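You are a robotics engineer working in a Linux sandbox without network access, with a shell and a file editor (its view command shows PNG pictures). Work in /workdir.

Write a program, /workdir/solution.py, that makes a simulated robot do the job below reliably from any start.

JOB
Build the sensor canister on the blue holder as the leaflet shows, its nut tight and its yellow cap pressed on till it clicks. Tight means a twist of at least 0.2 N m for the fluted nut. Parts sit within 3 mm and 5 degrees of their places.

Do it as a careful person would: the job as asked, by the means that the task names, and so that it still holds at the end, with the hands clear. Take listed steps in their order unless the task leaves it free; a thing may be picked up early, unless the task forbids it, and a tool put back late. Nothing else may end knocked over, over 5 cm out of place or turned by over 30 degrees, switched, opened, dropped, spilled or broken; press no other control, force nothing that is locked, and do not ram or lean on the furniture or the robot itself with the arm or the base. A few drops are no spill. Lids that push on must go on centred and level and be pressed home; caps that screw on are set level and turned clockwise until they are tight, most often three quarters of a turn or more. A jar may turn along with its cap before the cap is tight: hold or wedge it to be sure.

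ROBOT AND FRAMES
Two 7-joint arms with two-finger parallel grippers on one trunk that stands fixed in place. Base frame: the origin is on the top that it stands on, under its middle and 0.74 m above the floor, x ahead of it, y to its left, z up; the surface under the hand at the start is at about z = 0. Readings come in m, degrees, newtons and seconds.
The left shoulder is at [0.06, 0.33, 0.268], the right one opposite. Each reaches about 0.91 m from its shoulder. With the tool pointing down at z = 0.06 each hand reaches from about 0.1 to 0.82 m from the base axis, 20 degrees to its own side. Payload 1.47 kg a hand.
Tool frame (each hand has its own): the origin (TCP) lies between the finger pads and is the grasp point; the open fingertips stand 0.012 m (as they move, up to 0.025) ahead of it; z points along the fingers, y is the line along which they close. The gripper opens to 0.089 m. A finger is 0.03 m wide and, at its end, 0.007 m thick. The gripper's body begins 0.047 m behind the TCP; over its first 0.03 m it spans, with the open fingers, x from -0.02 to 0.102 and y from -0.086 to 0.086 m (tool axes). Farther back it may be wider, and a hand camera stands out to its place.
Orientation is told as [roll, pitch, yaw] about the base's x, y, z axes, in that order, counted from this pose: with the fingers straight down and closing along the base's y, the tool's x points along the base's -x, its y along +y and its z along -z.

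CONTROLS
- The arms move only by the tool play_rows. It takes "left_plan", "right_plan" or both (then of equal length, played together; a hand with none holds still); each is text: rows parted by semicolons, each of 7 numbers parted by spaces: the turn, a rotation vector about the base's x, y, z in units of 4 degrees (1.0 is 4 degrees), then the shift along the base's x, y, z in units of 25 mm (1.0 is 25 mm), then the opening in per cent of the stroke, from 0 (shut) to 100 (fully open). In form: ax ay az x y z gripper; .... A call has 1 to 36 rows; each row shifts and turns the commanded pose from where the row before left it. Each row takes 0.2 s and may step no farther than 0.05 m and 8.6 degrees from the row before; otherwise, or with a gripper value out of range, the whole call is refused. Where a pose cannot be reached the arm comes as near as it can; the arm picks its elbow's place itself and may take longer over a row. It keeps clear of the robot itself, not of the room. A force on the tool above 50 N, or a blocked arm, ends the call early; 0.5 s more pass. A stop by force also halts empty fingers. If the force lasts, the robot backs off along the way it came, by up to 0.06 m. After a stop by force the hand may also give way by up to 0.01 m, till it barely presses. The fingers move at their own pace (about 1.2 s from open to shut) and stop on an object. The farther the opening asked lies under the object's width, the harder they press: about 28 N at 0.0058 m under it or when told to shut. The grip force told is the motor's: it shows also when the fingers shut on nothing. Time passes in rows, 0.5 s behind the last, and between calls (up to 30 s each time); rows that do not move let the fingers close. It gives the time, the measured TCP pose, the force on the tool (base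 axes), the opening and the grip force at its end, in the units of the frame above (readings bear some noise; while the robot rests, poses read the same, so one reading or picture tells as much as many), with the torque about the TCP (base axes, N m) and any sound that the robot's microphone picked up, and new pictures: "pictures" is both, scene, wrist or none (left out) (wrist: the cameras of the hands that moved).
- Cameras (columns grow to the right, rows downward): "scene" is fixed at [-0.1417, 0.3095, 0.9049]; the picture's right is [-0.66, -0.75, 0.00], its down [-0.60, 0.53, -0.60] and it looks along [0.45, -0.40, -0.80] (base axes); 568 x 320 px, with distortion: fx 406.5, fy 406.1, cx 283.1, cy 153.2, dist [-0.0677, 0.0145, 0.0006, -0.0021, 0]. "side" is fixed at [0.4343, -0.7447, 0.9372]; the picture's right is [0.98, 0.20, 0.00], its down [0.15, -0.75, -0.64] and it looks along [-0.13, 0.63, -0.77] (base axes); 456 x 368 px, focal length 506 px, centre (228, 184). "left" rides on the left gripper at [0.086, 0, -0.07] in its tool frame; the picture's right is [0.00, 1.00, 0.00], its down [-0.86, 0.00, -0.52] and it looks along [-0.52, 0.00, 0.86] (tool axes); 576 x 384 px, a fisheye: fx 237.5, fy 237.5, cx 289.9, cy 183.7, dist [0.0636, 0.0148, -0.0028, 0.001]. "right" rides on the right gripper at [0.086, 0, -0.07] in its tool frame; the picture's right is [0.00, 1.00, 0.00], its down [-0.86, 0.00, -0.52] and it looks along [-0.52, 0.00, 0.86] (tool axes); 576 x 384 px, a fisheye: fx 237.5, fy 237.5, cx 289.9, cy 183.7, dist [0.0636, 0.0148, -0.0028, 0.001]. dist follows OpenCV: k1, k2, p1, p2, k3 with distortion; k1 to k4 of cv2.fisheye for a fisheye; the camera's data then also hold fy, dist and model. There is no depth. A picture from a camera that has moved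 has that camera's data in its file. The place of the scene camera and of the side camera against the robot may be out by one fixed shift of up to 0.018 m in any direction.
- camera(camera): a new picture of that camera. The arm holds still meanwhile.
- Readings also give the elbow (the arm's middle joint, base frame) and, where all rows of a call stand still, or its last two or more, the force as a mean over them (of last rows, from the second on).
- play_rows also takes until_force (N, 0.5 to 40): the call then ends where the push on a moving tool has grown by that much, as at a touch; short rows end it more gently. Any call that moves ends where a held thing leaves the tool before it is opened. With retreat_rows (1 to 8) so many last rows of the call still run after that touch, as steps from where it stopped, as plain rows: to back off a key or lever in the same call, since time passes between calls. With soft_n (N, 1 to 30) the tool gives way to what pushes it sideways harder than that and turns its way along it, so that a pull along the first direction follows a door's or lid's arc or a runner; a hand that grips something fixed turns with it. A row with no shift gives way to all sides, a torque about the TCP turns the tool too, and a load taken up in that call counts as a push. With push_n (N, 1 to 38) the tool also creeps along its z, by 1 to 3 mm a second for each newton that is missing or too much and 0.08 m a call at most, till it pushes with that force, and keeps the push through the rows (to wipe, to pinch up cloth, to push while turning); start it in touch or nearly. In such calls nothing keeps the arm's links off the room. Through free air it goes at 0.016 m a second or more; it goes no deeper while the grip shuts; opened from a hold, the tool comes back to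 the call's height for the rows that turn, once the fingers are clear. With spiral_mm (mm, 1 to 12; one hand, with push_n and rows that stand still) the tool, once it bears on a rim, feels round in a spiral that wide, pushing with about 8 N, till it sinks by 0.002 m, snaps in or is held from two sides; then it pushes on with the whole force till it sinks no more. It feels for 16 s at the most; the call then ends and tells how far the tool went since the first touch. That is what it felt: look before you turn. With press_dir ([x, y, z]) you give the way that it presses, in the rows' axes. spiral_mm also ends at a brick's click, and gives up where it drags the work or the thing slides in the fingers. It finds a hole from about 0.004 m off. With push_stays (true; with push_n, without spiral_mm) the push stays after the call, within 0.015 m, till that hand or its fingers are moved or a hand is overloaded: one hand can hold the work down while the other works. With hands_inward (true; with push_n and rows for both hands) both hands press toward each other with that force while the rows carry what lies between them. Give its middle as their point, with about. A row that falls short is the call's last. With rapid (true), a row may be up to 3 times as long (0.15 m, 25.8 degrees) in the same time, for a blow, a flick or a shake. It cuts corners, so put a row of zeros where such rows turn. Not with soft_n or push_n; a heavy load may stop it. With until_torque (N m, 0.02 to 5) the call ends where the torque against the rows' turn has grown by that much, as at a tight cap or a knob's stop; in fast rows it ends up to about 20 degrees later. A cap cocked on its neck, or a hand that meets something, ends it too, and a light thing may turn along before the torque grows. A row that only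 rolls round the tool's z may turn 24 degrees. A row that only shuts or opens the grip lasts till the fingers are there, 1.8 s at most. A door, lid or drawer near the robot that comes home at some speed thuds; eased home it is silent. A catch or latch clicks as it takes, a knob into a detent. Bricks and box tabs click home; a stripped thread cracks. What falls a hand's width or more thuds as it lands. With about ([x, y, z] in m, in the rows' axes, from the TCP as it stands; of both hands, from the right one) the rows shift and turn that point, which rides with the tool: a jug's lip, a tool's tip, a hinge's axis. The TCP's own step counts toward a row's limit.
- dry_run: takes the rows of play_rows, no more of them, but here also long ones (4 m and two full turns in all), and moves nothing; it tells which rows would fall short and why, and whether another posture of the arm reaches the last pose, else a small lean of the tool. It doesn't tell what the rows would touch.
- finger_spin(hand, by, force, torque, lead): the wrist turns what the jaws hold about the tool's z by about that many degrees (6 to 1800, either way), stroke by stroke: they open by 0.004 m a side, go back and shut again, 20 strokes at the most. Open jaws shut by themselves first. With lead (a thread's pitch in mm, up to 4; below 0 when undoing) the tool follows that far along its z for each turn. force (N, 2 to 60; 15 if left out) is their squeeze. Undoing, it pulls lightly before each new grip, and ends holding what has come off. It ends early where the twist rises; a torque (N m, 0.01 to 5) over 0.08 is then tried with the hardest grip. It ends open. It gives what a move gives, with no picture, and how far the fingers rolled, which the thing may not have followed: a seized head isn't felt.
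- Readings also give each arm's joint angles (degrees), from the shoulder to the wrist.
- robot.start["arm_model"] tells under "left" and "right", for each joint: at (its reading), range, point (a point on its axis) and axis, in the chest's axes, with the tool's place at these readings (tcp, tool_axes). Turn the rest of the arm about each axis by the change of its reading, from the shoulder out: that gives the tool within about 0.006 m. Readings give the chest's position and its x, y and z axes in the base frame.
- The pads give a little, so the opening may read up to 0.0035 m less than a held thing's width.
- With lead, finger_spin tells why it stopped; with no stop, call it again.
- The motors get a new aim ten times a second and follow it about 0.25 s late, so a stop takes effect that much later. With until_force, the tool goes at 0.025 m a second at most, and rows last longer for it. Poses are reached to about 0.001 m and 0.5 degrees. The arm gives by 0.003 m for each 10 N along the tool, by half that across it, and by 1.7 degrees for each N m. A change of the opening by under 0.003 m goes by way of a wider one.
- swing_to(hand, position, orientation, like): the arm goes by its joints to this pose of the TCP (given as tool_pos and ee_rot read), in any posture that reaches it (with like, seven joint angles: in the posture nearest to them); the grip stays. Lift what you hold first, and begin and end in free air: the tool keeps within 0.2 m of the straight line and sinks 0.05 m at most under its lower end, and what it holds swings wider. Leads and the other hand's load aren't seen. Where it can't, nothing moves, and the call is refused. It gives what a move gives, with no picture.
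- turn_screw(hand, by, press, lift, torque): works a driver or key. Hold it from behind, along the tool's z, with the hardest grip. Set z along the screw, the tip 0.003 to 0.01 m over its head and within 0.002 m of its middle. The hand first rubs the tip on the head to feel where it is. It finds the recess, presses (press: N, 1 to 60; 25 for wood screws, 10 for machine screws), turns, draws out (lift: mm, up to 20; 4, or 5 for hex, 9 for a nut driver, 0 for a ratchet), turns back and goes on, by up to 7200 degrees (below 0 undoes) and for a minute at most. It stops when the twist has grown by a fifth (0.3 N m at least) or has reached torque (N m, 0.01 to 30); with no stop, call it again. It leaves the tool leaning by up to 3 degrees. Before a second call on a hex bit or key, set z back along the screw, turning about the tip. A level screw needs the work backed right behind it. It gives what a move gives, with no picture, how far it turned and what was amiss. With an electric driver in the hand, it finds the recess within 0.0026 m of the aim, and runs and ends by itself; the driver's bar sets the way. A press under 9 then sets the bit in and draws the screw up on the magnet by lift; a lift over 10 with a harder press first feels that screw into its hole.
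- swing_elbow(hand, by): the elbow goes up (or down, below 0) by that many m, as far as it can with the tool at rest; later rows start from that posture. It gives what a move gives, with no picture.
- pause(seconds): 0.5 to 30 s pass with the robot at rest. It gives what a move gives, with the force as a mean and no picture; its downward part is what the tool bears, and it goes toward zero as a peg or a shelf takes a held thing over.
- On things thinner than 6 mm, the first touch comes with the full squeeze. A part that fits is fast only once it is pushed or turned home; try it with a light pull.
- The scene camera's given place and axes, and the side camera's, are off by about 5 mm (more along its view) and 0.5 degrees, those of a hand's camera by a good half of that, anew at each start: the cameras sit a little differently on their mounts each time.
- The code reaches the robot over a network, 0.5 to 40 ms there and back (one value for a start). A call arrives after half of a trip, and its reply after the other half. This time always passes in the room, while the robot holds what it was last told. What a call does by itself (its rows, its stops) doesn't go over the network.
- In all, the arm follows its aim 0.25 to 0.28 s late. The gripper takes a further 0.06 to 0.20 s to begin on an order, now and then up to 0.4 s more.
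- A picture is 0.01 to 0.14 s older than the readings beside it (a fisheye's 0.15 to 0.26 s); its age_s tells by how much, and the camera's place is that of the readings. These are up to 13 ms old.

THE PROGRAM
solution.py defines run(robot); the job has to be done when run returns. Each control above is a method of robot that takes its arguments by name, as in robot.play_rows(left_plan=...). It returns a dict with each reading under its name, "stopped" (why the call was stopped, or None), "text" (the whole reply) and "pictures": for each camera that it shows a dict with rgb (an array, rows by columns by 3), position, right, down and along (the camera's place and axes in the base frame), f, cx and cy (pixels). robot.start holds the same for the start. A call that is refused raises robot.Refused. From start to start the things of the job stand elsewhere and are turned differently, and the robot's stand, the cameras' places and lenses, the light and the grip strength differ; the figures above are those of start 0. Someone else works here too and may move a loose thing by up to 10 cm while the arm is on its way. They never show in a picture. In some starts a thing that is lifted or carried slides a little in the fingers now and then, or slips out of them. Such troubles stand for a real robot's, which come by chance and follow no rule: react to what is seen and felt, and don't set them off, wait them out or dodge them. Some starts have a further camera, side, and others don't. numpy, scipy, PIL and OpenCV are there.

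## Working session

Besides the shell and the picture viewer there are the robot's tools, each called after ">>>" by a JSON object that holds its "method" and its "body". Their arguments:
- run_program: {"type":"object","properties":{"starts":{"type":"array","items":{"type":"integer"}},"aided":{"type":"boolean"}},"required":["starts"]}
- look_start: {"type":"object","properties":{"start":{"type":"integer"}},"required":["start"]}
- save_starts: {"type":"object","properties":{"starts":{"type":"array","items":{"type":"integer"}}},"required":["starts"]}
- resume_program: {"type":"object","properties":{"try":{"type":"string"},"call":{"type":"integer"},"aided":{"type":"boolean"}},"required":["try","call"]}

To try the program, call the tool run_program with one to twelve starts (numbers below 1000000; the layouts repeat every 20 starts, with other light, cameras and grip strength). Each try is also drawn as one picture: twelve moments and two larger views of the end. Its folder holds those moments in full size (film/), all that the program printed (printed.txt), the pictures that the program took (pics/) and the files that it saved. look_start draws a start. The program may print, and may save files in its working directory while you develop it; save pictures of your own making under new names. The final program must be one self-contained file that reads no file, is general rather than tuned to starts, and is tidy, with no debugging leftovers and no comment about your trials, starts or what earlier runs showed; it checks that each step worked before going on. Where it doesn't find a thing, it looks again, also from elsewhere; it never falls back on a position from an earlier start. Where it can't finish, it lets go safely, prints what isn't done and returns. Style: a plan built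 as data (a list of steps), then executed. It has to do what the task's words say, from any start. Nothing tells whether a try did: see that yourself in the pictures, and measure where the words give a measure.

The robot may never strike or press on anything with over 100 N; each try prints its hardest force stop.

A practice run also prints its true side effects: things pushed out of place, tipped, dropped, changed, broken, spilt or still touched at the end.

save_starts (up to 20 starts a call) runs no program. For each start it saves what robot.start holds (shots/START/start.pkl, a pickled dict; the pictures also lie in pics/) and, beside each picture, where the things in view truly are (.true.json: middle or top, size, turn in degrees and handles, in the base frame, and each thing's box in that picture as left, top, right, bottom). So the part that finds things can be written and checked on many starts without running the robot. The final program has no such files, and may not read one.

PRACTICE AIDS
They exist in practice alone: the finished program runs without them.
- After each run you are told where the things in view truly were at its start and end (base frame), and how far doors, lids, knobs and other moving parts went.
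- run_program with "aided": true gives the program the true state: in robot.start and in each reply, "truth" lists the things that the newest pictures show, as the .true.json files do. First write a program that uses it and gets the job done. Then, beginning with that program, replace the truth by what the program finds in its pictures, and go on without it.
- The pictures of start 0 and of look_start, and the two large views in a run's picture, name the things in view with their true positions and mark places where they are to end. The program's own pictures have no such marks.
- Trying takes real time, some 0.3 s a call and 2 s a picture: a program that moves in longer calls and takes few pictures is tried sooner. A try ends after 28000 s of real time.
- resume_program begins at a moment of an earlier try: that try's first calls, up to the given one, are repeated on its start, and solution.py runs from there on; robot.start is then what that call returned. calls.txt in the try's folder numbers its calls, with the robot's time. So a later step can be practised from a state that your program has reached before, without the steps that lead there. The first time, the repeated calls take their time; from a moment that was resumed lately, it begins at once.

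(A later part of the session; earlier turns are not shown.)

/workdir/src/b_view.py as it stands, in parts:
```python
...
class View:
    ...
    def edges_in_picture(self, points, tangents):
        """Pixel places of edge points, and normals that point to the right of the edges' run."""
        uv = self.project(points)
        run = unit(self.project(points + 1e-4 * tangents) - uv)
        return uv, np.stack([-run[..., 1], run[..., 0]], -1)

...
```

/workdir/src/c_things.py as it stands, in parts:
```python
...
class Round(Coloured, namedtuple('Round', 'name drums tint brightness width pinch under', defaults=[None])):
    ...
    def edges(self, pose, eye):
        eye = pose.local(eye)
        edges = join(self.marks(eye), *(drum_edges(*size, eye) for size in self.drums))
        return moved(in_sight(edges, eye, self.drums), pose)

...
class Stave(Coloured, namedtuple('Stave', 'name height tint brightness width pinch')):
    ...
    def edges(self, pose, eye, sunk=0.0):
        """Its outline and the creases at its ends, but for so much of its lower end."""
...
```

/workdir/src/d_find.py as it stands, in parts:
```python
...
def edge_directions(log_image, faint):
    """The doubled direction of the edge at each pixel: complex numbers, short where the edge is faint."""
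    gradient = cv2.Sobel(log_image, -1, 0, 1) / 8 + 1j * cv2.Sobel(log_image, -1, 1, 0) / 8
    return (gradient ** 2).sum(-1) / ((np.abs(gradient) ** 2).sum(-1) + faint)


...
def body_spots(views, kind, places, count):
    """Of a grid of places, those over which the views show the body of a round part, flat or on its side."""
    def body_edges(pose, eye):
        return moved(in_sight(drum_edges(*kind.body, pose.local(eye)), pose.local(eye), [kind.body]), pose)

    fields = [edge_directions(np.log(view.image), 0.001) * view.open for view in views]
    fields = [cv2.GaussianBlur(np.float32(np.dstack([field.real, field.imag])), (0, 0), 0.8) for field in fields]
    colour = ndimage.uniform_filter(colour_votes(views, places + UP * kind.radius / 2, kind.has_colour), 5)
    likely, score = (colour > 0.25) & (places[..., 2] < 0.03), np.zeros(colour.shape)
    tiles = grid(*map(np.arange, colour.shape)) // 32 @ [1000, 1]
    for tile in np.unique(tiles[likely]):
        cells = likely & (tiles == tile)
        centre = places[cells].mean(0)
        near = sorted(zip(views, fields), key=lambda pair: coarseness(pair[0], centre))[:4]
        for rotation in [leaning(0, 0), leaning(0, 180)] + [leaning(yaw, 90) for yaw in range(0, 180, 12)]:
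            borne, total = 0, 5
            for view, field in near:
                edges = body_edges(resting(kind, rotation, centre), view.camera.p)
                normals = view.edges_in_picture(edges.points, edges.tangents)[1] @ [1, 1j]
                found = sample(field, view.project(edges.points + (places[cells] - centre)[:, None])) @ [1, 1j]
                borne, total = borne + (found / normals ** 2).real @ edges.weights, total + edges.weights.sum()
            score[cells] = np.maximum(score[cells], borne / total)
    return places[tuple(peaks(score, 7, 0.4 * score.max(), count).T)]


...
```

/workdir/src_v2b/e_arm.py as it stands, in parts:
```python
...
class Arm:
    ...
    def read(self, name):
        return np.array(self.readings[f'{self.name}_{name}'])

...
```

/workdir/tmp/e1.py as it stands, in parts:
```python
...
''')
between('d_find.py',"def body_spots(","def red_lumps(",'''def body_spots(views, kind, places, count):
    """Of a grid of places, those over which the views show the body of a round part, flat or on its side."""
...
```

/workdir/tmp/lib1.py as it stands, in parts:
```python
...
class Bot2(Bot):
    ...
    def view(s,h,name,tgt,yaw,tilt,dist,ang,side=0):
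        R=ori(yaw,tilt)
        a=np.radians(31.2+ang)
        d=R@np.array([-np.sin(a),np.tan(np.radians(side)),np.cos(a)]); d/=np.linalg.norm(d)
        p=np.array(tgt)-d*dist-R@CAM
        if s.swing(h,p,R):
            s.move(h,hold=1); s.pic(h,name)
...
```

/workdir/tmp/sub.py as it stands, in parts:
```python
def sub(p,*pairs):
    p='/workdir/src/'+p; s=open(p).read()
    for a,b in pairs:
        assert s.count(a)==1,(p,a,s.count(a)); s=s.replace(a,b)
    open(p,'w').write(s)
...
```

```bash
cd /workdir && cat tmp/t4.py tmp/dev.py tmp/sub.py; cat build.sh; cat tmp/hooks.py
```

```text
exec(open('/workdir/tmp/dev.py').read())
O=pickle.load(open('tmp/drops2.pkl','rb'))
def scene_of(v):
    sc=Scene([vec(.06,.33,.268),vec(.06,-.33,.268)]); d=v.d
    sc.holder,sc.rack,sc.leaflet=(Pose(*d[k]) for k in ('holder','rack','leaflet')); sc.loose=[p for p in v.loose]; sc.built=v.built
    sc.fixtures=height_map(sc.fixture_blocks()); return sc
names=sys.argv[1].split(','); RES={}
for i,o in enumerate(O):
    if not any(n in o['name'] for n in names) or not o['T'] or o['T']['centre'][2]<0: continue
    kind=KN[o['name']]; V=[lv(o['run'],k) for k in o['ks']]; sc=scene_of(V[0])
    if o['mode']==9: sc.loose=[p for p in sc.loose if p.kind is not FOOT]
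    V=[sc.screened(v) for v in V]; lo,hi=o['at'][:2]-.28,o['at'][:2]+.28; t0=time.time()
    F=find_fallen_staves(V,lo,hi) if kind is STAVE else find_resting(V,kind,sc.supports(lo,hi))
    c=lambda p:p.world(UP*kind.height/2); T=np.array(o['T']['centre'])
    F=[(s,p) for s,p in F if sc.is_free_for(Part(kind,p))]
    right=[(k,s,p) for k,(s,p) in enumerate(F) if np.linalg.norm(c(p)-T)<0.02]; wrong=max([s for s,p in F if np.linalg.norm(c(p)-T)>=0.02],default=0)
    txt='MISS'
    if right:
        k,s,p=max(right,key=lambda r:r[1]); txt=f"#{k} s{s:.2f} err {np.round((c(p)-T)*1000).astype(int)} lean {p.lean:.0f}"; RES[i]=p
        if kind is STAVE: txt+=f" x_z {p.R[2,0]:.2f}"
    print(i,o['name'][-5:],f"d{flat_distance(T,o['at'])*1000:.0f} z{T[2]*1000:.0f} tilt {o['T']['tilt']}:",txt,f"| wrong {wrong:.2f} t{time.time()-t0:.0f}",flush=True)
import sys,glob,pickle,os,time
for _f in sorted(glob.glob('/workdir/src/*.py')): exec(compile(open(_f).read(),_f,'exec'))
np.set_printoptions(precision=2,suppress=True,linewidth=200)
def tool_of(l,h): return Pose(np.array(l[h+'_tool_pos']),Rotation.from_euler('xyz',l[h+'_ee_rot'],degrees=True).as_matrix()@FINGERS_DOWN)
RUNS={int(d.split('start')[-1]):d for d in sorted(glob.glob('/workdir/runs/01[23]_start*'))}
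NAMES='R1 L1 L2 R2 R3 RN0 RN1 RN2 LN0 LN1 LN2'.split()
def load_survey(n,mode='tool'):
    s=pickle.load(open(f'/workdir/shots/{n}/start.pkl','rb'))
    lens={h:Lens(s['pictures'][h]) for h in ('left','right')}
    V={}
    for k in NAMES:
        p,l=pickle.load(open(f'{RUNS[n]}/{k}.pkl','rb')); h='right' if k[0]=='R' else 'left'
        t=tool_of(l,h)
        if mode=='cam': t=Pose(p['position'],Rotation.from_matrix(np.array([p[k] for k in ('right','down','along')]).T).as_matrix())@CAMERA_MOUNT.inverse()
        V[k]=View(lens[h],p['rgb'],t,l[h+'_finger_gap']); V[k].rgb=p['rgb']
    T,H,a=pickle.load(open(f'{RUNS[n]}/truth.pkl','rb'))
    return V,lens,T,Pose.upright(H[0],H[1],0,np.degrees(a))
def show(ims,cols=None,f='/workdir/tmp/v.png'):
    ims=[i if i.dtype==np.uint8 else np.clip(i*255,0,255).astype(np.uint8) for i in ims]
    ims=[i if i.ndim==3 else np.dstack([i]*3) for i in ims]; cols=cols or len(ims)
    H=max(i.shape[0] for i in ims); W=max(i.shape[1] for i in ims)
    ims=[cv2.copyMakeBorder(np.ascontiguousarray(i),0,H-i.shape[0],0,W-i.shape[1],0) for i in ims]
    while len(ims)%cols: ims.append(ims[0]*0)
    cv2.imwrite(f,np.vstack([np.hstack(ims[i:i+cols]) for i in range(0,len(ims),cols)])[...,::-1])
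def crop(v,X,pts=None,half=40,scale=4,label='',gamma=1):
    c=v.project(np.array(X,float)).round().astype(int)
    M=np.array([[scale,0,(half-c[0])*scale],[0,scale,(half-c[1])*scale]],float)
    im=cv2.warpAffine(v.rgb,M,(int(2*half*scale),int(2*half*scale)),flags=cv2.INTER_CUBIC)
    if gamma!=1: im=(255*(im/255.)**(1/gamma)).astype(np.uint8)
    if pts is not None:
        if isinstance(pts,Edges): pts=pts.points[pts.weights>0]
        for u in (v.project(pts)-c+half)*scale: cv2.circle(im,(int(round(u[0])),int(round(u[1]))),1 if scale>5 else 0,(255,0,255),-1)
    cv2.putText(im,label,(3,12),0,0.4,(255,255,0)); return im
KINDS={'canister foot':FOOT,'ballast disc':DISC,'nylon spacer':SPACER,'ring battery':BATTERY,'logger board':BOARD,'canister lid':LID,'fluted nut':NUT,'marker cap':CAP}
def load_cal(n,f='cal0'):
    V,lens,T,H=load_survey(n); C=pickle.load(open(f'/workdir/tmp/{f}.pkl','rb'))[n]
    for h in lens: lens[h].correct(C[h])
    return V,lens,T,H
def marks(T,H,foot=False):
    return [(holder_edges,H)]+[(KINDS[t['name']].edges,Pose.upright(*t['centre'][:2])) for t in T if t['name'] in KINDS and (foot or 'foot' not in t['name'])]
X4={'left':[3.01,-2.16,1.22,-0.39,0.24,0.06],'right':[-2.38,-1.38,5.94,0.17,0.21,0.07]}
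def load_view(f,h,lens=None,err=None):
    p,l=pickle.load(open(f,'rb'))
    if lens is None: lens=Lens(p); lens.correct(X4[h] if err is None else err)
    v=View(lens,p['rgb'],tool_of(l,h),l[h+'_finger_gap']); v.rgb=p['rgb']; v.l=l; return v
FAR=NAMES[:5]
KN={k.name:k for k in ROUND_KINDS+[STAVE]}
def lv(run,k,lens=None):
    d=pickle.load(open(glob.glob(f'/workdir/runs/{run}/v{k:03d}.pkl')[0],'rb')); rgb=cv2.imdecode(d['rgb'],1)
    if lens is None: lens=Lens(d['lens']); lens.correct(d['error'])
    v=View(lens,rgb,Pose(*d['tool']),d['gap']); v.rgb=rgb; v.d=d; v.T=d['truth']
    v.built=[Part(KN[k],Pose(*p[:2])) for k,p in d['built']]; v.loose=[Part(KN[k],Pose(*p[:2])) for k,p in d['loose']]
    v.holder=d['holder'] and Pose(*d['holder']); v.rack=d['rack'] and Pose(*d['rack'])
    v.kind,v.grip=(KN[d['load'][0]],Pose(*d['load'][1])) if d['load'] else (None,None)
    v.held=v.grip and v.tool@v.grip
    return v
def idx(run,where='',step=''):
    out=[]
    for l in open(f'/workdir/runs/{run}/log.txt'):
        if l.startswith('=='): st=l
        if l.startswith('#'):
            k=int(l.split()[0][1:]); w=l.split()[4]
            if os.path.exists(f'/workdir/runs/{run}/v{k:03d}.pkl') and w.endswith(where) and step in st and k not in out: out.append(k)
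    return out
def sub(p,*pairs):
    p='/workdir/src/'+p; s=open(p).read()
    for a,b in pairs:
        assert s.count(a)==1,(p,a,s.count(a)); s=s.replace(a,b)
    open(p,'w').write(s)
def between(p,a,b,new):
    p='/workdir/src/'+p; s=open(p).read(); i=s.index(a); j=s.index(b,i) if b else len(s)
    open(p,'w').write(s[:i]+new+s[j:])
#!/bin/bash
# ./build.sh [dev [extra.py]]
cd /workdir
if [ "$1" = dev ]; then cat src/*.py tmp/hooks.py $2 > solution.py; else cat src/*.py > solution.py; fi
python -c "import ast;ast.parse(open('solution.py').read())" && wc -l solution.py


# ---- dev hooks
import sys as _sys, pickle as _pk, time as _tm
_LOG = open('log.txt', 'w', buffering=1); _T0 = _tm.time(); _N = [0]; _JOB = []; _STEP = ['']
def _log(*a): print(*a, file=_LOG)
def _where():
    f = _sys._getframe(2); names = []
    while f and f.f_code.co_name != 'run':
        if f.f_code.co_name not in ('play', 'call', '_look', 'look', '_step', '_w', '_take', '_carry', 'carry_out', '_round', '__exit__', 'building_in', 'follow', 'fetch', 'thread_on', 'set_stave'): names.append(f.f_code.co_name)
        f = f.f_back
    return '/'.join(names[::-1])
def _r(v, k=1000, n=1): return ' '.join('%.*f' % (n, x * k) for x in np.ravel(v))
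_call0 = Arm.call
def _call(self, control, goal, **kw):
    try: return _call0(self, control, goal, **kw)
    except self.robot.Refused as e: _log('REFUSED', _where(), e); raise
    finally:
        R = self.readings; t = self.tool; _N[0] += 1
        extra = [x for x in R['text'].split('\n') if x and not x.startswith(('left_', 'right_', 'chest', 't:', 'left joints', 'right joints', 'truth'))]
        _log(f"#{_N[0]} t{R['t']:.1f} w{_tm.time() - _T0:.0f} {self.name[0]} {_where()} p {_r(t.p)} err {_r(t.p - goal.p)} | {_r(turn_between(goal.R, t.R), 1)} F {_r(self.read('force'), 1)} Tz {self.read('torque')[2]:.2f} gap {self.gap * 1000:.1f} J {_r(self.joints, 1, 0)}", *[x[:260] for x in extra])
Arm.call = _call
_look0 = Arm.look
def _look(self):
    v = _look0(self); R = self.readings; job = _JOB[0]; sc = job.scene
    P = lambda p: p and (p.p, p.R)
    d = dict(rgb=cv2.imencode('.png', R['pictures'][self.name]['rgb'])[1], hand=self.name, tool=P(v.tool), gap=v.gap, error=self.lens.error, truth=R.get('truth'), where=_where(), step=_STEP[0],
             lens={k: R['pictures'][self.name][k] for k in ('f', 'fy', 'cx', 'cy', 'dist')}, load=self.load and (self.load.kind.name, P(self.load.grip)),
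             holder=P(sc.holder), rack=P(sc.rack), leaflet=P(sc.leaflet), loose=[(p.kind.name, P(p.pose)) for p in sc.loose], built=[(p.kind.name, P(p.pose)) for p in sc.built], lost=[p.lost_at for p in sc.loose], held=[p.grip is not None for p in sc.loose])
    _pk.dump(d, open('v%03d.pkl' % _N[0], 'wb'))
    if self.load and R.get('truth'):
        mid = (v.tool @ self.load.grip).world(UP * {'foot': 0.0785, 'stave': 0.05}.get(self.load.kind.name, getattr(self.load.kind, 'height', 0) / 2))
        t = min(R['truth'], key=lambda t: np.linalg.norm(mid - t['centre']))
        _log('   held', t['name'], 'truth-belief (tool axes)', _r((t['centre'] - mid) @ v.tool.R), 'tilt', t.get('tilt'), 'yaw', t.get('yaw'), round((v.tool @ self.load.grip).yaw, 1))
    return v
Arm.look = _look
_init0 = Job.__init__
def _init(self, robot): _init0(self, robot); _JOB.append(self)
Job.__init__ = _init
def _wrap(step):
    def _step(job, *a):
        _STEP[0] = step.title; _log('==', step.title, 'cpu %.0f' % _tm.process_time())
        try: return step.action(job, *a)
        except BaseException as e: _log('!!', repr(e)); raise
        finally:
            if step.action is Job.survey:
                sc = job.scene; np.savez_compressed('maps.npz', clutter=sc.clutter, fixtures=sc.fixtures)
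                _log('   mounts', *[_r(a.lens.error, 1, 2) + ' |' for a in job.arms], 'holder', sc.holder and (_r(sc.holder.p), round(sc.holder.yaw, 2)), [(p.kind.name, _r(p.pose.p[:2])) for p in sc.loose])
    return step._replace(action=_step)
PLAN[:] = [_wrap(s) for s in PLAN]
def _trace(name):
    f = globals()[name]
    def _w(*a, **k):
        r = f(*a, **k)
        if True: _log('   ', name, _where(), np.round(r, 2) if not isinstance(r, Pose) else (_r(r.p), round(r.yaw, 1)))
        return r
    globals()[name] = _w
for _n in ('presence',): _trace(_n)
_note0 = Scene.note_parts
def _note(self, cands, kinds):
    out = _note0(self, cands, kinds)
    if len(kinds) == 1:
        T = _JOB[0].arms[0].readings.get('truth') or []
        _log('   cands', [(round(float(s), 2), _r(p.middle, n=0), round(p.pose.lean)) for s, p in sorted(cands, key=lambda c: -c[0])[:4]])
        for p in out:
            _log('   FOUND', p.kind.name, _r(p.middle), 'lean %.1f' % p.pose.lean, 'x', _r(p.pose.R[:, 0], 1, 2), 'z', _r(p.pose.R[:, 2], 1, 2), T and [(t['name'], t['centre'], t['tilt'], t['yaw']) for t in [min(T, key=lambda t: np.linalg.norm(p.middle - t['centre']))]])
    return out
Scene.note_parts = _note
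_take0 = Job.take
def _take(self, part, grasp):
    _log('   GRASP', part.kind.name, grasp.arm.name, 'tilt %.0f' % np.degrees(np.arcsin(grasp.tool.R[2, 0])), 'open %.0f' % (grasp.opening * 1000), 'at', _r(part.middle), 'lean %.0f' % part.pose.lean)
    return _take0(self, part, grasp)
Job.take = _take
_fhs0 = fit_held_stave
def fit_held_stave(view, pose):
    out = _fhs0(view, pose); _log('   stave fit', _r(pose.local(out.p), n=2)); return out
_carry0 = Job.carry_out
def _carry(self, step):
    ok = _carry0(self, step)
    if not ok or step is PLAN[-1]: print('sim %.0f' % self.arms[0].readings['t'], 'spirals', _N[1:])
    return ok
Job.carry_out = _carry
_round0 = Arm.feel_round
def _round(self): _N.append(self.load.kind.name[-4:]); _round0(self)
Arm.feel_round = _round
```

```bash
cd /workdir && python - <<'E'
exec(open('tmp/sub.py').read())
sub('d_find.py',("normals = view.edges_in_picture(edges.points, edges.tangents)[1] @ [1, 1j]","normals = view.edges_in_picture(edges.points, edges.tangents)[1] @ [1j, 1]"),
('"""The doubled direction of the edge at each pixel: complex numbers, short where the edge is faint."""','"""Twice the direction across the edge at each pixel, as complex numbers (rows are the real axis) that are\n    short where the edge is faint."""'))
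E
(timeout 560 python tmp/t4.py cap,nut,spacer > tmp/o1.txt 2>&1 &) ; timeout 560 python tmp/t4.py foot,lid,board,disc,battery > tmp/o2.txt 2>&1; cat tmp/o1.txt tmp/o2.txt
```

```text
0 cap d1 z8 tilt 0: #0 s0.83 err [ 0  0 -1] lean 4 | wrong 0.00 t4
1 nut d131 z8 tilt 180: #0 s0.76 err [0 0 0] lean 177 | wrong 0.52 t15
2 pacer d152 z5 tilt 180: #1 s0.88 err [-1  0  0] lean 0 | wrong 0.34 t16
8 cap d150 z9 tilt 91: #0 s0.59 err [ 0  1 -1] lean 90 | wrong 0.00 t3
9 nut d9 z8 tilt 0: #0 s0.78 err [0 0 4] lean 177 | wrong 0.53 t14
10 pacer d249 z5 tilt 180: #1 s0.86 err [0 0 0] lean 1 | wrong 0.41 t22
18 cap d46 z9 tilt 91: #0 s0.41 err [-1  0 -2] lean 86 | wrong 0.00 t2
19 nut d51 z8 tilt 0: #0 s0.90 err [0 0 0] lean 4 | wrong 0.23 t15
20 pacer d8 z5 tilt 0: #0 s0.89 err [ 0 -1  0] lean 5 | wrong 0.38 t21
28 nut d102 z13 tilt 90: #0 s0.68 err [0 0 2] lean 91 | wrong 0.10 t15
29 pacer d17 z5 tilt 0: #0 s0.88 err [0 0 0] lean 2 | wrong 0.37 t21
36 cap d201 z9 tilt 91: #0 s0.47 err [ 1  1 -3] lean 98 | wrong 0.00 t4
37 nut d49 z8 tilt 180: #0 s0.78 err [0 0 2] lean 176 | wrong 0.22 t12
38 pacer d133 z12 tilt 90: #4 s0.57 err [0 0 3] lean 82 | wrong 0.42 t21
46 cap d140 z9 tilt 91: #0 s0.38 err [0 0 0] lean 88 | wrong 0.00 t4
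47 nut d66 z13 tilt 90: #0 s0.67 err [0 0 0] lean 91 | wrong 0.01 t11
48 pacer d11 z5 tilt 0: #0 s0.87 err [0 0 0] lean 5 | wrong 0.42 t22
55 nut d216 z8 tilt 0: #0 s0.81 err [-1  0  0] lean 2 | wrong 0.39 t11
56 pacer d20 z5 tilt 0: #0 s0.88 err [0 0 0] lean 2 | wrong 0.48 t21
64 cap d157 z8 tilt 180: #0 s0.89 err [0 1 1] lean 175 | wrong 0.00 t6
65 nut d83 z8 tilt 0: #0 s0.84 err [1 0 0] lean 2 | wrong 0.20 t14
66 pacer d3 z5 tilt 0: #0 s0.88 err [0 0 0] lean 4 | wrong 0.39 t19
3 board d104 z8 tilt 6: #0 s0.79 err [0 0 0] lean 5 | wrong 0.00 t6
4  disc d86 z6 tilt 180: #0 s0.88 err [-1  0 -1] lean 3 | wrong 0.00 t4
5 lid d71 z12 tilt 0: #0 s0.71 err [-1 -1 -1] lean 1 | wrong 0.26 t20
6 foot d2 z79 tilt 0: #0 s0.77 err [ 0  0 -1] lean 0 | wrong 0.19 t38
11 board d51 z6 tilt 180: #0 s0.88 err [0 0 0] lean 178 | wrong 0.00 t5
12  disc d75 z6 tilt 0: #0 s0.89 err [0 1 0] lean 1 | wrong 0.00 t3
13  disc d0 z6 tilt 0: #0 s0.89 err [0 0 0] lean 1 | wrong 0.17 t3
14 ttery d31 z7 tilt 0: #0 s0.89 err [0 0 0] lean 2 | wrong 0.00 t2
15 lid d56 z12 tilt 177: #0 s0.73 err [ 1  1 -5] lean 174 | wrong 0.52 t29
16 foot d209 z21 tilt 103: #1 s0.40 err [0 1 1] lean 102 | wrong 0.25 t60
21 board d28 z6 tilt 180: #0 s0.89 err [ 0 -1  0] lean 178 | wrong 0.00 t2
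22  disc d35 z6 tilt 180: #0 s0.89 err [0 0 0] lean 2 | wrong 0.00 t3
23 ttery d263 z7 tilt 180: #0 s0.49 err [0 3 6] lean 3 | wrong 0.00 t1
24 lid d49 z12 tilt 0: #0 s0.74 err [-1  0  0] lean 1 | wrong 0.25 t27
25 foot d142 z33 tilt 90: #0 s0.49 err [-2 -5 -5] lean 98 | wrong 0.27 t63
30 board d4 z20 tilt 0: #0 s0.65 err [0 0 0] lean 2 | wrong 0.00 t6
31  disc d59 z6 tilt 0: #0 s0.88 err [0 0 0] lean 1 | wrong 0.00 t3
32 ttery d7 z7 tilt 0: #0 s0.90 err [0 0 0] lean 2 | wrong 0.00 t2
33 lid d45 z12 tilt 0: #0 s0.65 err [0 0 0] lean 1 | wrong 0.09 t24
34 foot d1 z79 tilt 0: #0 s0.75 err [ 1  0 -1] lean 0 | wrong 0.00 t29
39 board d37 z6 tilt 0: #0 s0.80 err [0 0 1] lean 0 | wrong 0.00 t2
40  disc d80 z6 tilt 180: #0 s0.88 err [0 0 0] lean 2 | wrong 0.00 t3
41  disc d136 z6 tilt 0: #0 s0.87 err [ 0 -1  0] lean 1 | wrong 0.84 t4
42 ttery d110 z7 tilt 180: #0 s0.87 err [ 0  0 -1] lean 3 | wrong 0.00 t2
43 lid d19 z12 tilt 0: #0 s0.67 err [ 0  0 -1] lean 0 | wrong 0.25 t29
44 foot d0 z79 tilt 0: #0 s0.71 err [ 0  0 -1] lean 0 | wrong 0.02 t40
49 board d67 z6 tilt 0: #0 s0.82 err [-1  0  0] lean 2 | wrong 0.00 t2
50  disc d225 z6 tilt 180: #0 s0.88 err [0 0 0] lean 2 | wrong 0.00 t3
51  disc d31 z6 tilt 0: #0 s0.88 err [-1  0  0] lean 1 | wrong 0.00 t2
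52 ttery d50 z7 tilt 0: #0 s0.86 err [0 0 0] lean 2 | wrong 0.00 t2
53 foot d2 z79 tilt 0: #0 s0.67 err [ 0  0 -1] lean 0 | wrong 0.04 t46
57 board d42 z6 tilt 0: #0 s0.82 err [1 0 0] lean 1 | wrong 0.00 t2
58  disc d56 z6 tilt 180: #0 s0.89 err [ 0  0 -1] lean 2 | wrong 0.15 t4
59  disc d7 z6 tilt 0: #0 s0.89 err [0 0 0] lean 1 | wrong 0.91 t2
60 ttery d0 z7 tilt 0: #0 s0.89 err [0 0 0] lean 1 | wrong 0.00 t2
61 lid d14 z12 tilt 180: #0 s0.66 err [-1  0 -5] lean 174 | wrong 0.10 t25
62 foot d95 z92 tilt 0: #1 s0.75 err [0 0 0] lean 0 | wrong 0.23 t33
67 board d11 z6 tilt 0: #0 s0.84 err [-1  0  0] lean 1 | wrong 0.00 t2
68  disc d22 z20 tilt 0: #0 s0.90 err [0 0 0] lean 1 | wrong 0.00 t3
69  disc d54 z6 tilt 0: #0 s0.90 err [0 0 0] lean 1 | wrong 0.88 t2
70 ttery d72 z7 tilt 0: #0 s0.87 err [0 0 0] lean 2 | wrong 0.00 t2
```

```bash
cd /workdir && cat src/e_arm.py src/f_space.py src/g_scene.py
```

```text
# ---------------------------------------------------------------- the arms

STROKE = 0.089
MAX_ROWS = 36


class Slip(Trouble):
    """A part has left the fingers."""


class Chain:
    """An arm's kinematics."""

    LINK_RADII = vec(0.075, 0.075, 0.075, 0.06, 0.055, 0.045, 0.075)

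    def __init__(self, model, chest):
        self.at, self.limits = np.array(model['at']), np.array(model['range'])
        self.points, self.axes = chest.world(model['point']), unit(np.array(model['axis'])) @ chest.R.T
        self.tool = chest @ Pose(vec(*model['tcp']), Rotation.from_matrix(np.transpose(model['tool_axes'])).as_matrix())
        self.shoulder = self.points[0]

    def forward(self, joints):
        """The tool's pose, a point on each joint's axis, and those axes."""
        frame, points, axes = Pose.upright(0, 0), [], []
        for point, axis, angle in zip(self.points, self.axes, joints - self.at):
            points.append(frame.world(point))
            axes.append(frame.R @ axis)
            rotation = turn(axis * angle)
            frame = frame @ Pose(point - rotation @ point, rotation)
        return frame @ self.tool, np.array(points), np.array(axes)

    def solve(self, pose, near=None):
        """Joint angles for the pose, or None: near the given ones, else well inside their range with the elbow up."""
        upright = vec(bearing(pose.p - self.shoulder) * self.axes[0, 2], 0, 0, 110, 0, 70, 0)
        joints, free = np.array(upright if near is None else near), [0, 1, 3, 4, 5, 6]
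        for _ in range(40):
            tool, points, axes = self.forward(joints)
            miss = np.r_[pose.p - tool.p, 0.3 * np.radians(turn_between(tool.R, pose.R))]
            if np.linalg.norm(miss) < 1e-4:
                if near is not None:
                    return joints
                joints[6] = wrap(joints[6])
                inside = (joints > self.limits[:, 0] + 6) & (joints < self.limits[:, 1] - 6)
                return joints if inside.all() and joints[3] > 25 and abs(joints[4]) < 110 else None
            jacobian = np.vstack([np.cross(axes, tool.p - points).T, 0.3 * axes.T])[:, free]
            step = np.degrees(jacobian.T @ np.linalg.solve(jacobian @ jacobian.T + 1e-4 * np.eye(6), miss))
            joints[free] += step * min(1, 25 / (np.abs(step[:5]).max() + 1e-9))
        return None

    def links(self, joints):
        """The tool's pose, and balls (x, y, z, radius) that cover the arm from its shoulder to its palm."""
        tool, points, _ = self.forward(joints)
        knots = np.c_[np.vstack([points[[0, 2, 3, 4, 6]], tool.world([[0, 0, -0.16], [0.02, 0, -0.08]])]), self.LINK_RADII]
        return tool, np.vstack([np.linspace(a, b, n, endpoint=False)
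                                for a, b, n in zip(knots, knots[1:], (5, 1, 8, 3, 2, 1))] + [knots[-1]])


class Arm:
    """One arm with its gripper and camera; the readings and the sounds heard are shared by both arms."""

    def __init__(self, robot, readings, sounds, name):
        self.robot, self.readings, self.sounds, self.name = robot, readings, sounds, name
        chest = Pose(vec(*readings['chest position']), np.transpose(readings['chest axes']))
        self.chain = Chain(readings['arm_model'][name], chest)
        self.lens = Lens(readings['pictures'][name])
        self.aim, self.opening, self.load, self.load_width = self.tool, STROKE, None, 0.0

    def read(self, name):
        return np.array(self.readings[f'{self.name}_{name}'])

    @property
    def tool(self):
        return Pose(self.read('tool_pos'), Rotation.from_euler('xyz', self.read('ee_rot'), degrees=True).as_matrix() @ FINGERS_DOWN)

    @property
    def gap(self):
        return float(self.read('finger_gap'))

    @property
    def joints(self):
        return self.read('joint angles')

    @property
    def load_pose(self):
        return self.tool @ self.load.grip

    def placing(self, pose, lift=0.0):
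        """The tool's pose that puts the held part at this pose, lifted by so much."""
        return pose.shifted(UP * lift) @ self.load.grip.inverse()

    def call(self, control, goal, **arguments):
        """Runs a control that is to end at goal. Returns whether the hand got there."""
        reply = control(**arguments)
        self.readings.update(reply)
        self.sounds += re.findall('heard: (.*)', reply['text'])
        tool = self.tool
        arrived = (not reply['stopped'] and np.linalg.norm(tool.p - goal.p) < 0.006
                   and np.linalg.norm(turn_between(tool.R, goal.R)) < 3)
        self.aim = goal if arrived else tool
        if self.load and (self.gap < self.load_width - 0.003 or 'left the tool' in (reply['stopped'] or '')):
            part = self.load
            part.lost_at = self.load_pose.world(part.kind.middle)
            self.release()
            raise Slip(f'the {part.kind.name} slipped out of the fingers')
        return arrived

    def play(self, poses, **options):
        """Plays one row to each pose. Returns whether the hand got to the last."""
        for first in range(0, len(poses), MAX_ROWS):
            batch = poses[first:first + MAX_ROWS]
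            rows = [[*turn_between(a.R, b.R) / 4, *(b.p - a.p) / 0.025, 100 * min(self.opening / STROKE, 1)]
                    for a, b in zip([self.aim] + batch, batch)]
            plan = ';'.join(' '.join(f'{value:.5f}' for value in row) for row in rows)
            if not self.call(self.robot.play_rows, batch[-1], **{f'{self.name}_plan': plan}, **options):
                return False
        return True

    def way_to(self, goal, step, start=None, eased=False):
        """Poses along the straight way to goal, at most step and 8 degrees apart."""
        start = start or self.aim
        shift, rotation = goal.p - start.p, turn_between(start.R, goal.R)
        count = max(np.linalg.norm(shift) / step, np.linalg.norm(rotation) / 8) * (1.6 if eased else 1)
        shares = np.linspace(0, 1, int(count) + 2)[1:]
        return [Pose(start.p + s * shift, turn(s * rotation) @ start.R)
                for s in ((1 - np.cos(np.pi * shares)) / 2 if eased else shares)]

    def move(self, goal, step=0.04):
        """Moves straight through free air."""
        if not self.play(self.way_to(goal, step, eased=True)):
            raise Trouble(f'the {self.name} arm was stopped on its way')

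    def feel(self, *legs, force=4.0):
        """Moves along legs (pose, step per row) until a touch. Returns whether there was one."""
        poses = []
        for goal, step in legs:
            poses += self.way_to(goal, step, poses[-1] if poses else None)
        return not self.play(poses, until_force=force)

    def feel_round(self):
        """Bears down and feels round in a spiral till the held part sinks into an opening."""
        self.play([self.aim] * 2, push_n=3, spiral_mm=6, press_dir=[0, 0, -1])
        self.aim = Pose(self.tool.p, self.aim.R)

    def swing(self, goal, joints):
        """Goes by the joints to goal, or, where that is refused, the same way in rows."""
        angles = Rotation.from_matrix(goal.R @ FINGERS_DOWN).as_euler('xyz', degrees=True)
        try:
            arrived = self.call(self.robot.swing_to, goal, hand=self.name, position=goal.p.tolist(),
                                orientation=angles.tolist(), like=joints.tolist())
        except self.robot.Refused:
            postures, poses = np.linspace(self.joints, joints, int(np.abs(joints - self.joints).max() / 6) + 2), []
            for pose in [self.chain.forward(posture)[0] for posture in postures[1:-1]] + [goal]:
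                poses += self.way_to(pose, 0.04, poses[-1] if poses else None)
            arrived = self.play(poses)
        if not arrived:
            raise Trouble(f'the {self.name} arm was stopped on its way')

    def spin(self, torque, pitch_mm):
        """Turns what is between the fingers clockwise up to this torque. Returns the twist that it reached."""
        self.call(self.robot.finger_spin, self.aim, hand=self.name, by=360, force=20, torque=torque, lead=pitch_mm)
        self.aim, reason = self.tool, self.readings['stopped'] or ''
        told = re.search(r'about ([\d.]+) N m', reason)
        return torque if 'torque asked for' in reason else float(told[1]) if told else 0.0

    def set_fingers(self, opening):
        self.opening = opening
        self.play([self.aim])

    def hold(self, part):
        """Notes that the shut fingers hold the part, which they have drawn to their middle."""
        grip = self.tool.inverse() @ part.pose
        part.grip = grip.shifted(-grip.world(UP * part.kind.pinch) * (0, 1, 0))
        self.load, self.load_width = part, self.gap

    def release(self, room=0.010):
        self.load.grip = self.load = None
        self.set_fingers(self.load_width + room)

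    def look(self):
        """A picture of the hand's camera, taken once the arm has come to rest."""
        self.play([self.aim], pictures='wrist')
        return View(self.lens, self.readings['pictures'][self.name]['rgb'], self.tool, self.gap)


# ---------------------------------------------------------------- free space

MAP_LOW, MAP_STEP, MAP_SHAPE = vec(-0.3, -0.95), 0.002, (640, 880)
BALL = unit(np.array([p for p in grid(*[[-1.0, 0, 1]] * 3).reshape(-1, 3) if p.any()]))


def map_cells(points):
    return np.round((points[..., :2] - MAP_LOW) / MAP_STEP).astype(np.int32)


def heights_under(heights, points):
    cells = map_cells(points).clip(0, np.subtract(MAP_SHAPE, 1))
    return heights[cells[..., 0], cells[..., 1]]


def height_map(blocks):
    """The heights of convex blocks, each given by points on it."""
    heights = np.zeros(MAP_SHAPE, np.float32)
    for points in sorted(blocks, key=lambda b: b[:, 2].max()):
        cv2.fillConvexPoly(heights, cv2.convexHull(map_cells(points)[:, ::-1].copy()), points[:, 2].max())
    return heights


@lru_cache(32)
def hand_skin(gap_mm, spacing):
    """Points on the hand's surface, in the tool frame."""
    faces = []
    for low, high in hand_boxes(gap_mm * MM):
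        points = grid(*(np.linspace(a, b, int((b - a) / spacing) + 2) for a, b in zip(low, high)))
        outer = np.ones(points.shape[:3], bool)
        outer[1:-1, 1:-1, 1:-1] = False
        faces.append(points[outer])
    return np.vstack(faces)


class Space:
    """What stands in the room, as a map of heights: straight above a free pose all is free."""

    def __init__(self, heights):
        self.heights, self.grown = heights, {}

    def clears(self, points, margin):
        """Whether the points keep the margin beside things, and 3 mm less above them."""
        if margin not in self.grown:
            size = 2 * round(margin / MAP_STEP) + 1
            self.grown[margin] = cv2.dilate(self.heights + np.float32(margin - 0.003) * (self.heights > 0),
                                            cv2.getStructuringElement(cv2.MORPH_ELLIPSE, (size, size)))
        return bool((points[:, 2] > heights_under(self.grown[margin], points)).all())

    def clears_hand(self, tool, gap, margin):
        return self.clears(tool.world(hand_skin(round(gap / MM), 0.005 + margin / 2)), margin)

    def clears_links(self, balls, other_balls):
        """Whether an arm keeps off the room and off the other arm; off its own column it keeps by itself."""
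        gaps = np.linalg.norm(balls[:, None, :3] - other_balls[:, :3], axis=-1) - balls[:, 3:] - other_balls[:, 3]
        skin = (balls[4:-2, None, :3] + balls[4:-2, None, 3:] * BALL).reshape(-1, 3)
        return gaps.min() > 0 and self.clears(skin[flat_distance(skin, balls[0, :3]) > 0.085], 0.012)


# ---------------------------------------------------------------- what is known of the table

ROUND_KINDS = [FOOT, LID, DISC, BATTERY, BOARD, CAP, SPACER, NUT]
LIKE_ENOUGH = 0.3
CLUTTER_LEVELS = vec(0.006, 0.012, 0.02, 0.03, 0.045, 0.06, 0.08, 0.1, 0.125, 0.15, 0.2, 0.25)


class Part:
    """A part and its last known pose. While it is held, grip is its pose in the tool's frame;
    once it is not where it should be, lost_at tells where to look for it."""

    def __init__(self, kind, pose, racked=False):
        self.kind, self.pose, self.racked = kind, pose, racked
        self.grip, self.lost_at, self.tried = None, None, []

    @property
    def middle(self):
        return self.pose.world(self.kind.middle)

    def blocks(self):
        return [] if self.grip else [self.pose.world(points) for points in self.kind.blocks()]


class Scene:
    """The fixtures, the loose parts and the parts built in so far."""

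    def __init__(self, shoulders):
        self.shoulders = shoulders
        self.forget()

    def forget(self):
        self.holder = self.rack = self.leaflet = None
        self.loose, self.built = [], []
        self.fixtures = self.clutter = np.zeros(MAP_SHAPE, np.float32)

    def set_fixtures(self, holder, rack, views):
        """Notes the holder, the rack with its staves, and the leaflet that the views show behind them."""
        self.holder, self.rack, self.leaflet = holder, rack, self.leaflet or find_leaflet(views, holder)
        self.loose = [part for part in self.loose if not part.racked]
        self.loose += [Part(STAVE, slot, racked=True) for slot in rack_slots(rack)]
        self.fixtures = height_map(self.fixture_blocks())

    def fixture_blocks(self):
        blocks = [self.holder.world(points) for points in HOLDER_BLOCKS]
        blocks += [self.rack.world(points) for points in RACK_BLOCKS]
        blocks += [drum(0.065, 0, 0.34) + (*shoulder[:2], 0) for shoulder in self.shoulders]
        blocks += [drum(0.08, 0, 0.06), drum(0.06, 0, 0.13), drum(0.025, 0, 1.0) - (0.015, 0, 0)]
        if self.leaflet:
            half, (depth, _, height) = LEAFLET_WIDTH / 2 + 0.004, LEAFLET_SLOPE
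            blocks += [self.leaflet.world(block((share * depth - 0.003, -half, 0), (depth, half, share * height + 0.004)))
                       for share in np.linspace(0, 1, 60)]
            wall = self.holder.local(self.leaflet.p)[0] + depth
            blocks.append(self.holder.world(block((wall, -2, 0), (2, 2, 2))))
        return blocks

    def map_clutter(self, views):
        """Maps whatever else the views show on the table."""
        known = np.maximum(self.fixtures, height_map([b for part in self.loose + self.built for b in part.blocks()]))
        unknown = ndimage.distance_transform_edt(known[::2, ::2] == 0) * 2 * MAP_STEP > 0.02
        cells = np.argwhere(unknown)
        points = np.c_[MAP_LOW + cells * 2 * MAP_STEP, np.zeros(len(cells))]
        watched = sum(view.shows(points).astype(int) for view in views) >= 2
        heights = np.zeros(unknown.shape, np.float32)
        heights[tuple(cells[watched].T)] = clutter_heights(views, points[watched], CLUTTER_LEVELS)
        self.clutter = cv2.resize(cv2.morphologyEx(heights, cv2.MORPH_OPEN, None), MAP_SHAPE[::-1],
                                  interpolation=cv2.INTER_NEAREST)

    def space(self, without=(), clutter=True):
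        parts = height_map([b for part in self.loose + self.built if part not in without for b in part.blocks()])
        return Space(np.maximum(np.maximum(self.fixtures, parts), self.clutter * clutter))

    def screened(self, view, part=None):
        """The view without the tall things that may hide a part on the table."""
        blocks = [points for other in self.loose + self.built
                  if other is not part and other.kind.height > 0.05 and other.lost_at is None for points in other.blocks()]
        if self.leaflet:
            corners = grid([0.0], np.linspace(-0.5, 0.5, 5) * LEAFLET_WIDTH, [0.0])[0] + np.outer(np.linspace(0, 1, 4), LEAFLET_SLOPE)
            blocks += [self.leaflet.world(corners[i:i + 2, j:j + 2]) for i in range(4) for j in range(3)]
        return view.without(blocks)

    def supports(self, low, high):
        """A grid of places between two corners, on the table or on top of a fixture."""
        places = grid(np.arange(low[0], high[0], 0.003), np.arange(low[1], high[1], 0.003), [0.0])[:, :, 0]
        return places + UP * heights_under(self.fixtures, places)[..., None]

    def is_free_for(self, part):
        """Whether the part would be neither inside a fixture nor where another part is."""
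        taken = any(flat_distance(part.middle, other.middle) < 0.018 for other in self.loose + self.built if other.lost_at is None)
        return not taken and part.middle[2] > heights_under(self.fixtures, part.middle) - 0.003

    def note_parts(self, candidates, kinds):
        """Takes the likeliest candidates (likeness, part) for loose parts of these kinds. Returns those parts."""
        wanted, noted = list(kinds), []
        for score, part in sorted(candidates, key=lambda candidate: -candidate[0]):
            if score > LIKE_ENOUGH and part.kind in wanted and self.is_free_for(part):
                wanted.remove(part.kind)
                noted.append(part)
                self.loose.append(part)
        return noted
```

```bash
cd /workdir && cat src/h_pilot.py
```

```text
# ---------------------------------------------------------------- planning moves

TRAVEL_HEIGHTS = (0.22, 0.25, 0.29, 0.33, 0.38, 0.43)
YAWS = range(0, 360, 15)
TILTS = (0, -8, 8, -16, 16, -24, 24, -32, 32)
NOTHING = np.array([[0, 0, 9.0, 0]])
Grasp = namedtuple('Grasp', 'arm tool opening part_pose')


def raised(pose, height):
    return pose.shifted(UP * max(0.0, height - pose.p[2]))


def levels_above(pose):
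    return [raised(pose, height) for height in sorted({max(height, pose.p[2]) for height in TRAVEL_HEIGHTS})]


def top_pinches(kind, pose):
    """Ways to pinch a standing round part: their cost, and the tool's pose with the fingers' lower corners low."""
    room = kind.height - kind.pinch
    for tilt, offset in product(TILTS, (0,) if kind is FOOT else (0, -0.007, 0.007, -0.010, 0.010)):
        rise = (0.015 + np.sign(tilt) * offset) * np.sin(np.radians(abs(tilt)))
        if room - rise < 0.004:
            continue
        cost = 0.6 * (tilt != 0) + abs(tilt) / 16 + (offset / 0.01) ** 2 + rise / room + 3 * (room - rise < 0.005)
        depth = 0.015 * (kind is FOOT and tilt != 0)
        for yaw in YAWS:
            rotation = attitude(yaw, tilt)
            place = UP * (kind.pinch + rise + depth) - rotation @ vec(offset, 0, tip_reach(kind.width) - depth)
            yield cost, pose @ Pose(place, rotation)


def side_pinches(kind, pose, width):
    """Ways to pinch a fallen part across its axis such that the hand can set it upright."""
    slides = {0.015: 0, 0.005: 0.3, 0.026: 0.8} if kind.height > 0.05 else {0.015: 0, 0.005: 1}
    for side, tilt, slide, depth in product((0, 180), TILTS, slides, (0.010, 0.007, 0.0045, 0.0023, 0.0013, -0.001)):
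        rotation = attitude(bearing(pose.R[:, 2]) + side, tilt)
        final_tilt = tilt + (pose.lean if side else -pose.lean)
        bite = depth + 0.008 * np.sin(np.radians(abs(tilt)))
        if -35 < final_tilt < (94 if kind is STAVE else 100) and bite > 0.001:
            place = pose.world(UP * (kind.pinch + slide)) - rotation @ vec(0, 0, tip_reach(width) - depth)
            yield 0.002 / bite + abs(tilt) / 16 + abs(final_tilt) / 90 + slides[slide], Pose(place, rotation)


def pinches(part, width):
    """Ways to pinch a part: their cost, the tool's pose, and the part's pose, for a lying stave from either end."""
    kind, pose = part.kind, part.pose
    if kind is not STAVE and pose.lean < 50:
        return [(cost, tool, pose) for cost, tool in top_pinches(kind, pose)]
    ends = [pose, pose @ Pose(UP * kind.height, turn([180, 0, 0]))] if kind is STAVE and pose.lean > 60 else [pose]
    return [(cost, tool, end) for end in ends for cost, tool in side_pinches(kind, end, width)]


def stave_grip(side):
    """A stave's pose in the tool's frame: held by a top corner with the hand leaning 30 degrees along its width."""
    rotation = attitude(90 * side, -30).T
    up, outward = rotation[:, 2], -side * rotation[:, 1]
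    corner = vec(0.015, 0, tip_reach(STAVE.width))
    return Pose(corner + up * (0.014 - STAVE.height) - outward * 0.0046, rotation)


def repetition(part, arm, tool):
    """The cost of a grasp that is like those that have failed on this part."""
    return sum(0.7 + 2 * (np.linalg.norm(turn_between(grasp.tool.R, tool.R)) < 25)
               for grasp in part.tried if grasp.arm is arm)


class Pilot:
    """Chooses postures and ways that keep both arms off the room and off each other."""

    def __init__(self, arms, scene):
        self.arms, self.scene, self.active = arms, scene, arms[-1]

    def other(self, arm):
        return self.arms[1 - self.arms.index(arm)]

    # ------------------------------------------------------------ choosing poses

    def posture(self, arm, tool, space):
        """Joint angles that reach the pose with the links in the clear, or None."""
        joints = arm.chain.solve(tool)
        x, y, _ = self.other(arm).chain.shoulder
        post = np.array([(x, y, z, 0.07) for z in np.arange(0.05, 0.55, 0.05)])
        return joints if joints is not None and space.clears_links(arm.chain.links(joints)[1], post) else None

    def strain(self, arm, joints):
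        """The cost of a stretched or folded elbow and of a hand that is near the other arm's column."""
        tool, points, _ = arm.chain.forward(joints)
        hand = np.vstack([points[[4, 6]], tool.world([[0, 0, -0.1], [0, 0, 0], [0.09, 0, -0.085]])])
        distances = np.hypot(flat_distance(hand, self.other(arm).chain.shoulder), (hand[:, 2] - 0.3).clip(0))
        nearness = (vec(0.23, 0.23, 0.23, 0.20, 0.19) - distances).max()
        return max(0, abs(joints[3] - 125) - 40) / 40 + max(0, nearness) / 0.012

    def choose(self, options, space):
        """The best option (cost, arm, tool poses, anything) that is in reach, or None.

        To the cost come a change of arms, long swings and strained postures."""
        best, lowest, postures = None, np.inf, {}
        for option in sorted(options, key=lambda option: option[0]):
            cost, arm, tools = option[:3]
            cost, before = cost + 0.5 * (arm is not self.active), arm.joints
            for tool in tools:
                key = arm.name, tool.p.tobytes(), tool.R.tobytes()
                if cost < lowest - 0.1 and key not in postures:
                    postures[key] = self.posture(arm, tool, space)
                joints = postures.get(key)
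                if joints is None:
                    break
                cost, before = cost + self.strain(arm, joints) + np.abs(joints - before).max() / 500, joints
            else:
                if cost < lowest:
                    best, lowest = option, cost
        return best

    @staticmethod
    def squeeze(space, tool, width):
        """The cost of the hand's nearness to things at this pose and the opening to use there, or None."""
        fit = None
        for cost, room, margin in ((2.5, 0.008, 0.003), (0.7, 0.012, 0.006), (0, 0.014, 0.012)):
            if not space.clears_hand(tool, width + room, margin):
                break
            fit = cost, width + room
        return fit

    def grasp(self, part):
        """The best grasp for a round part, or for a stave that has fallen."""
        width = STAVE_WIDTH if part.kind is STAVE else part.kind.width
        for clutter in (True, False):
            space, options = self.scene.space([part], clutter), []
            for cost, tool, pose in pinches(part, width):
                fit = self.squeeze(space, tool, width)
                sight = np.linspace(part.middle + UP * 0.015, (tool @ CAMERA_MOUNT).p + UP * 0.03, 30)
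                cost += 0.8 * (not space.clears(sight, 0.008))
                options += [(cost + fit[0] + repetition(part, arm, tool), arm, [tool, raised(tool, TRAVEL_HEIGHTS[1])], fit[1], pose)
                            for arm in self.arms if fit and 0.1 < flat_distance(tool.p, arm.chain.shoulder) < 0.78]
            best = self.choose(options, space)
            if best:
                return Grasp(best[1], best[2][0], *best[3:])
        raise Trouble(f'no hand can get at the {part.kind.name}')

    def grasp_stave(self, staves, seats):
        """The farthest standing stave that can be brought to one of the seats, the grasp for it and that seat."""
        def order(stave):
            return len(stave.tried), -min(flat_distance(stave.pose.p, arm.chain.shoulder) for arm in self.arms)

        for stave in sorted(staves, key=order):
            space, options = self.scene.space([stave], clutter=False), []
            for side in (1, -1):
                tool = stave.pose @ stave_grip(side).inverse()
                fit = self.squeeze(space, tool, STAVE.width + 0.015)
                for arm, seat in product(self.arms, seats if fit else ()):
                    placed = seat @ stave_grip(side).inverse()
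                    tools = [tool, raised(tool, TRAVEL_HEIGHTS[1]), placed, raised(placed, TRAVEL_HEIGHTS[2])]
                    options.append((fit[0] + repetition(stave, arm, tool), arm, tools, fit[1], seat))
            best = self.choose(options, space)
            if best:
                return stave, Grasp(best[1], best[2][0], best[3], stave.pose), best[4]
        raise Trouble('no hand can get at a stave')

    def best_seat(self, arm, seats, space, margin=0.003):
        """Of these poses for the held part, the one that the arm reaches best."""
        options = [(0, arm, [tool, raised(tool, TRAVEL_HEIGHTS[2])], seat) for seat in seats
                   for tool in [arm.placing(seat)] if space.clears_hand(tool, arm.gap + 0.01, margin)]
        best = self.choose(options, space)
        if not best:
            raise Trouble(f'the {arm.load.kind.name} cannot be set down in this grip')
        return best[3]

    def free_spot(self, arm):
        """A pose for the held part on the bare table, a hand's length from the holder."""
        space = self.scene.space()
        spots = [spot for spot in grid(np.arange(0.2, 0.56, 0.04), np.arange(-0.56, 0.4, 0.04), [0.0]).reshape(-1, 3)
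                 if space.clears(spot[None] + UP * MM, 0.05)]
        spots.sort(key=lambda spot: abs(flat_distance(spot, self.scene.holder.p) - 0.2) + 0.3 * flat_distance(spot, arm.chain.shoulder))
        for first in range(0, len(spots), 10):
            with suppress(Trouble):
                poses = [Pose.upright(*spot, yaw) for spot in spots[first:first + 10] for yaw in YAWS[::2]]
                return self.best_seat(arm, poses, space, 0.012)
        raise Trouble(f'there is no room to put the {arm.load.kind.name} down')

    def viewpoint(self, place, azimuth):
        """An arm and the tool's pose for a look down on the place from about this side, or None."""
        space, options = self.scene.space(), []
        stands = (0, 0.04, 0.24), (0.6, -0.02, 0.27), (0.8, 0.04, 0.34), (1.6, -0.1, 0.34)
        for arm, swivel, (cost, aside, height) in product(self.arms, (0, -25, 25), stands):
            tool = Pose(vec(*place[:2], height) + about_z(azimuth + swivel) @ vec(aside, 0, 0), attitude(azimuth + swivel + 180))
            if space.clears_hand(tool, arm.gap, 0.03):
                options.append((cost + abs(swivel) / 80, arm, [tool]))
        best = self.choose(options, space)
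        return best and (best[1], best[2][0])

    # ------------------------------------------------------------ getting there

    @staticmethod
    def sweep(arm, first, last, space, avoid):
        """The balls that the arm sweeps between two postures, or None if it would come too near something."""
        hand = hand_skin(round(max(arm.gap, arm.opening) / MM), 0.012)
        if arm.load:
            hand = np.vstack([hand, arm.load.grip.world(np.vstack(arm.load.kind.blocks()))])
        count = int(np.abs((last - first) * (2, 2, 1, 2, 1, 1, 0.5)).max() / 4) + 2
        swept, off = [], False
        for index, joints in enumerate(np.linspace(first, last, count)):
            tool, balls = arm.chain.links(joints)
            margin = 0.02 if 5 < index < count - 6 else 0.004
            clear = space.clears_links(balls, avoid)
            if off and not clear or not space.clears(tool.world(hand) - UP * (0.023 - margin), margin):
                return None
            off |= clear
            swept.append(balls)
        return np.vstack(swept) if off else None

    def way(self, arm, goal, space, avoid=NOTHING):
        """The lowest swing from above the hand to above goal: both ends, the last joints and the balls swept."""
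        starts = [(pose, arm.chain.solve(pose, arm.joints)) for pose in levels_above(arm.aim)]
        ends = [(pose, arm.chain.solve(pose)) for pose in levels_above(goal)]
        for (start, first), (end, last) in sorted(product(starts, ends), key=lambda pair: sum(e[0].p[2] ** 2 for e in pair)):
            swept = None if first is None or last is None else self.sweep(arm, first, last, space, avoid)
            if swept is not None:
                return start, end, last, swept
        return None

    @staticmethod
    def follow(arm, start, end, joints):
        if start.p[2] > arm.aim.p[2] + 0.002:
            arm.move(start)
        arm.swing(end, joints)

    def parks(self, arm, space):
        """Roomy poses round the arm's own base, each with its joint angles."""
        for azimuth, radius in product(range(-75, 76, 15), (0.27, 0.34, 0.42)):
            tool = Pose(arm.chain.shoulder * (1, 1, 0) + about_z(azimuth) @ vec(radius, 0, 0.3), attitude(azimuth + 180))
            joints = self.posture(arm, tool, space)
            if joints is not None and space.clears_hand(tool, arm.gap, 0.02):
                yield tool, joints

    def make_way(self, arm, needed, space):
        """Parks the arm away from the balls that the other one needs, unless it is so already."""
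        def room(joints):
            balls = arm.chain.links(joints)[1][3:]
            return (np.linalg.norm(balls[:, None, :3] - needed[:, :3], axis=-1) - balls[:, 3:] - needed[:, 3]).min()

        if room(arm.joints) > 0.085:
            return
        other = self.other(arm)
        for tool, joints in sorted(self.parks(arm, space), key=lambda park: -room(park[1])):
            if 0 < room(arm.joints) > room(joints) - 0.005:
                return
            way = self.way(arm, tool, space, other.chain.links(other.joints)[1])
            if way:
                return self.follow(arm, *way[:3])
        raise Trouble(f'the {arm.name} arm cannot make way')

    def approach(self, arm, goal, opening=None, detour=True):
        """Brings the hand to a free pose straight above goal; empty fingers take the opening on the way."""
        if opening is not None:
            arm.opening = opening
            if abs(arm.gap - opening) > 0.015:
                arm.play([arm.aim])
        space, final = self.scene.space(), arm.chain.solve(goal)
        way = final is not None and self.way(arm, goal, space)
        if not way and final is not None and detour:
            halfway = (arm.joints + final) / 2
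            stops = sorted(self.parks(arm, space), key=lambda park: np.abs(park[1] - halfway)[0] / 400 - park[1][3] / 100)
            for tool, joints in stops:
                if self.sweep(arm, joints, arm.chain.solve(raised(goal, tool.p[2]), final), space, NOTHING) is not None:
                    self.approach(arm, tool, detour=False)
                    return self.approach(arm, goal, detour=False)
        if not way:
            raise Trouble(f'the {arm.name} arm finds no way')
        self.make_way(self.other(arm), np.vstack([way[3], arm.chain.links(final)[1]]), space)
        self.follow(arm, *way[:3])
        self.active = arm
```

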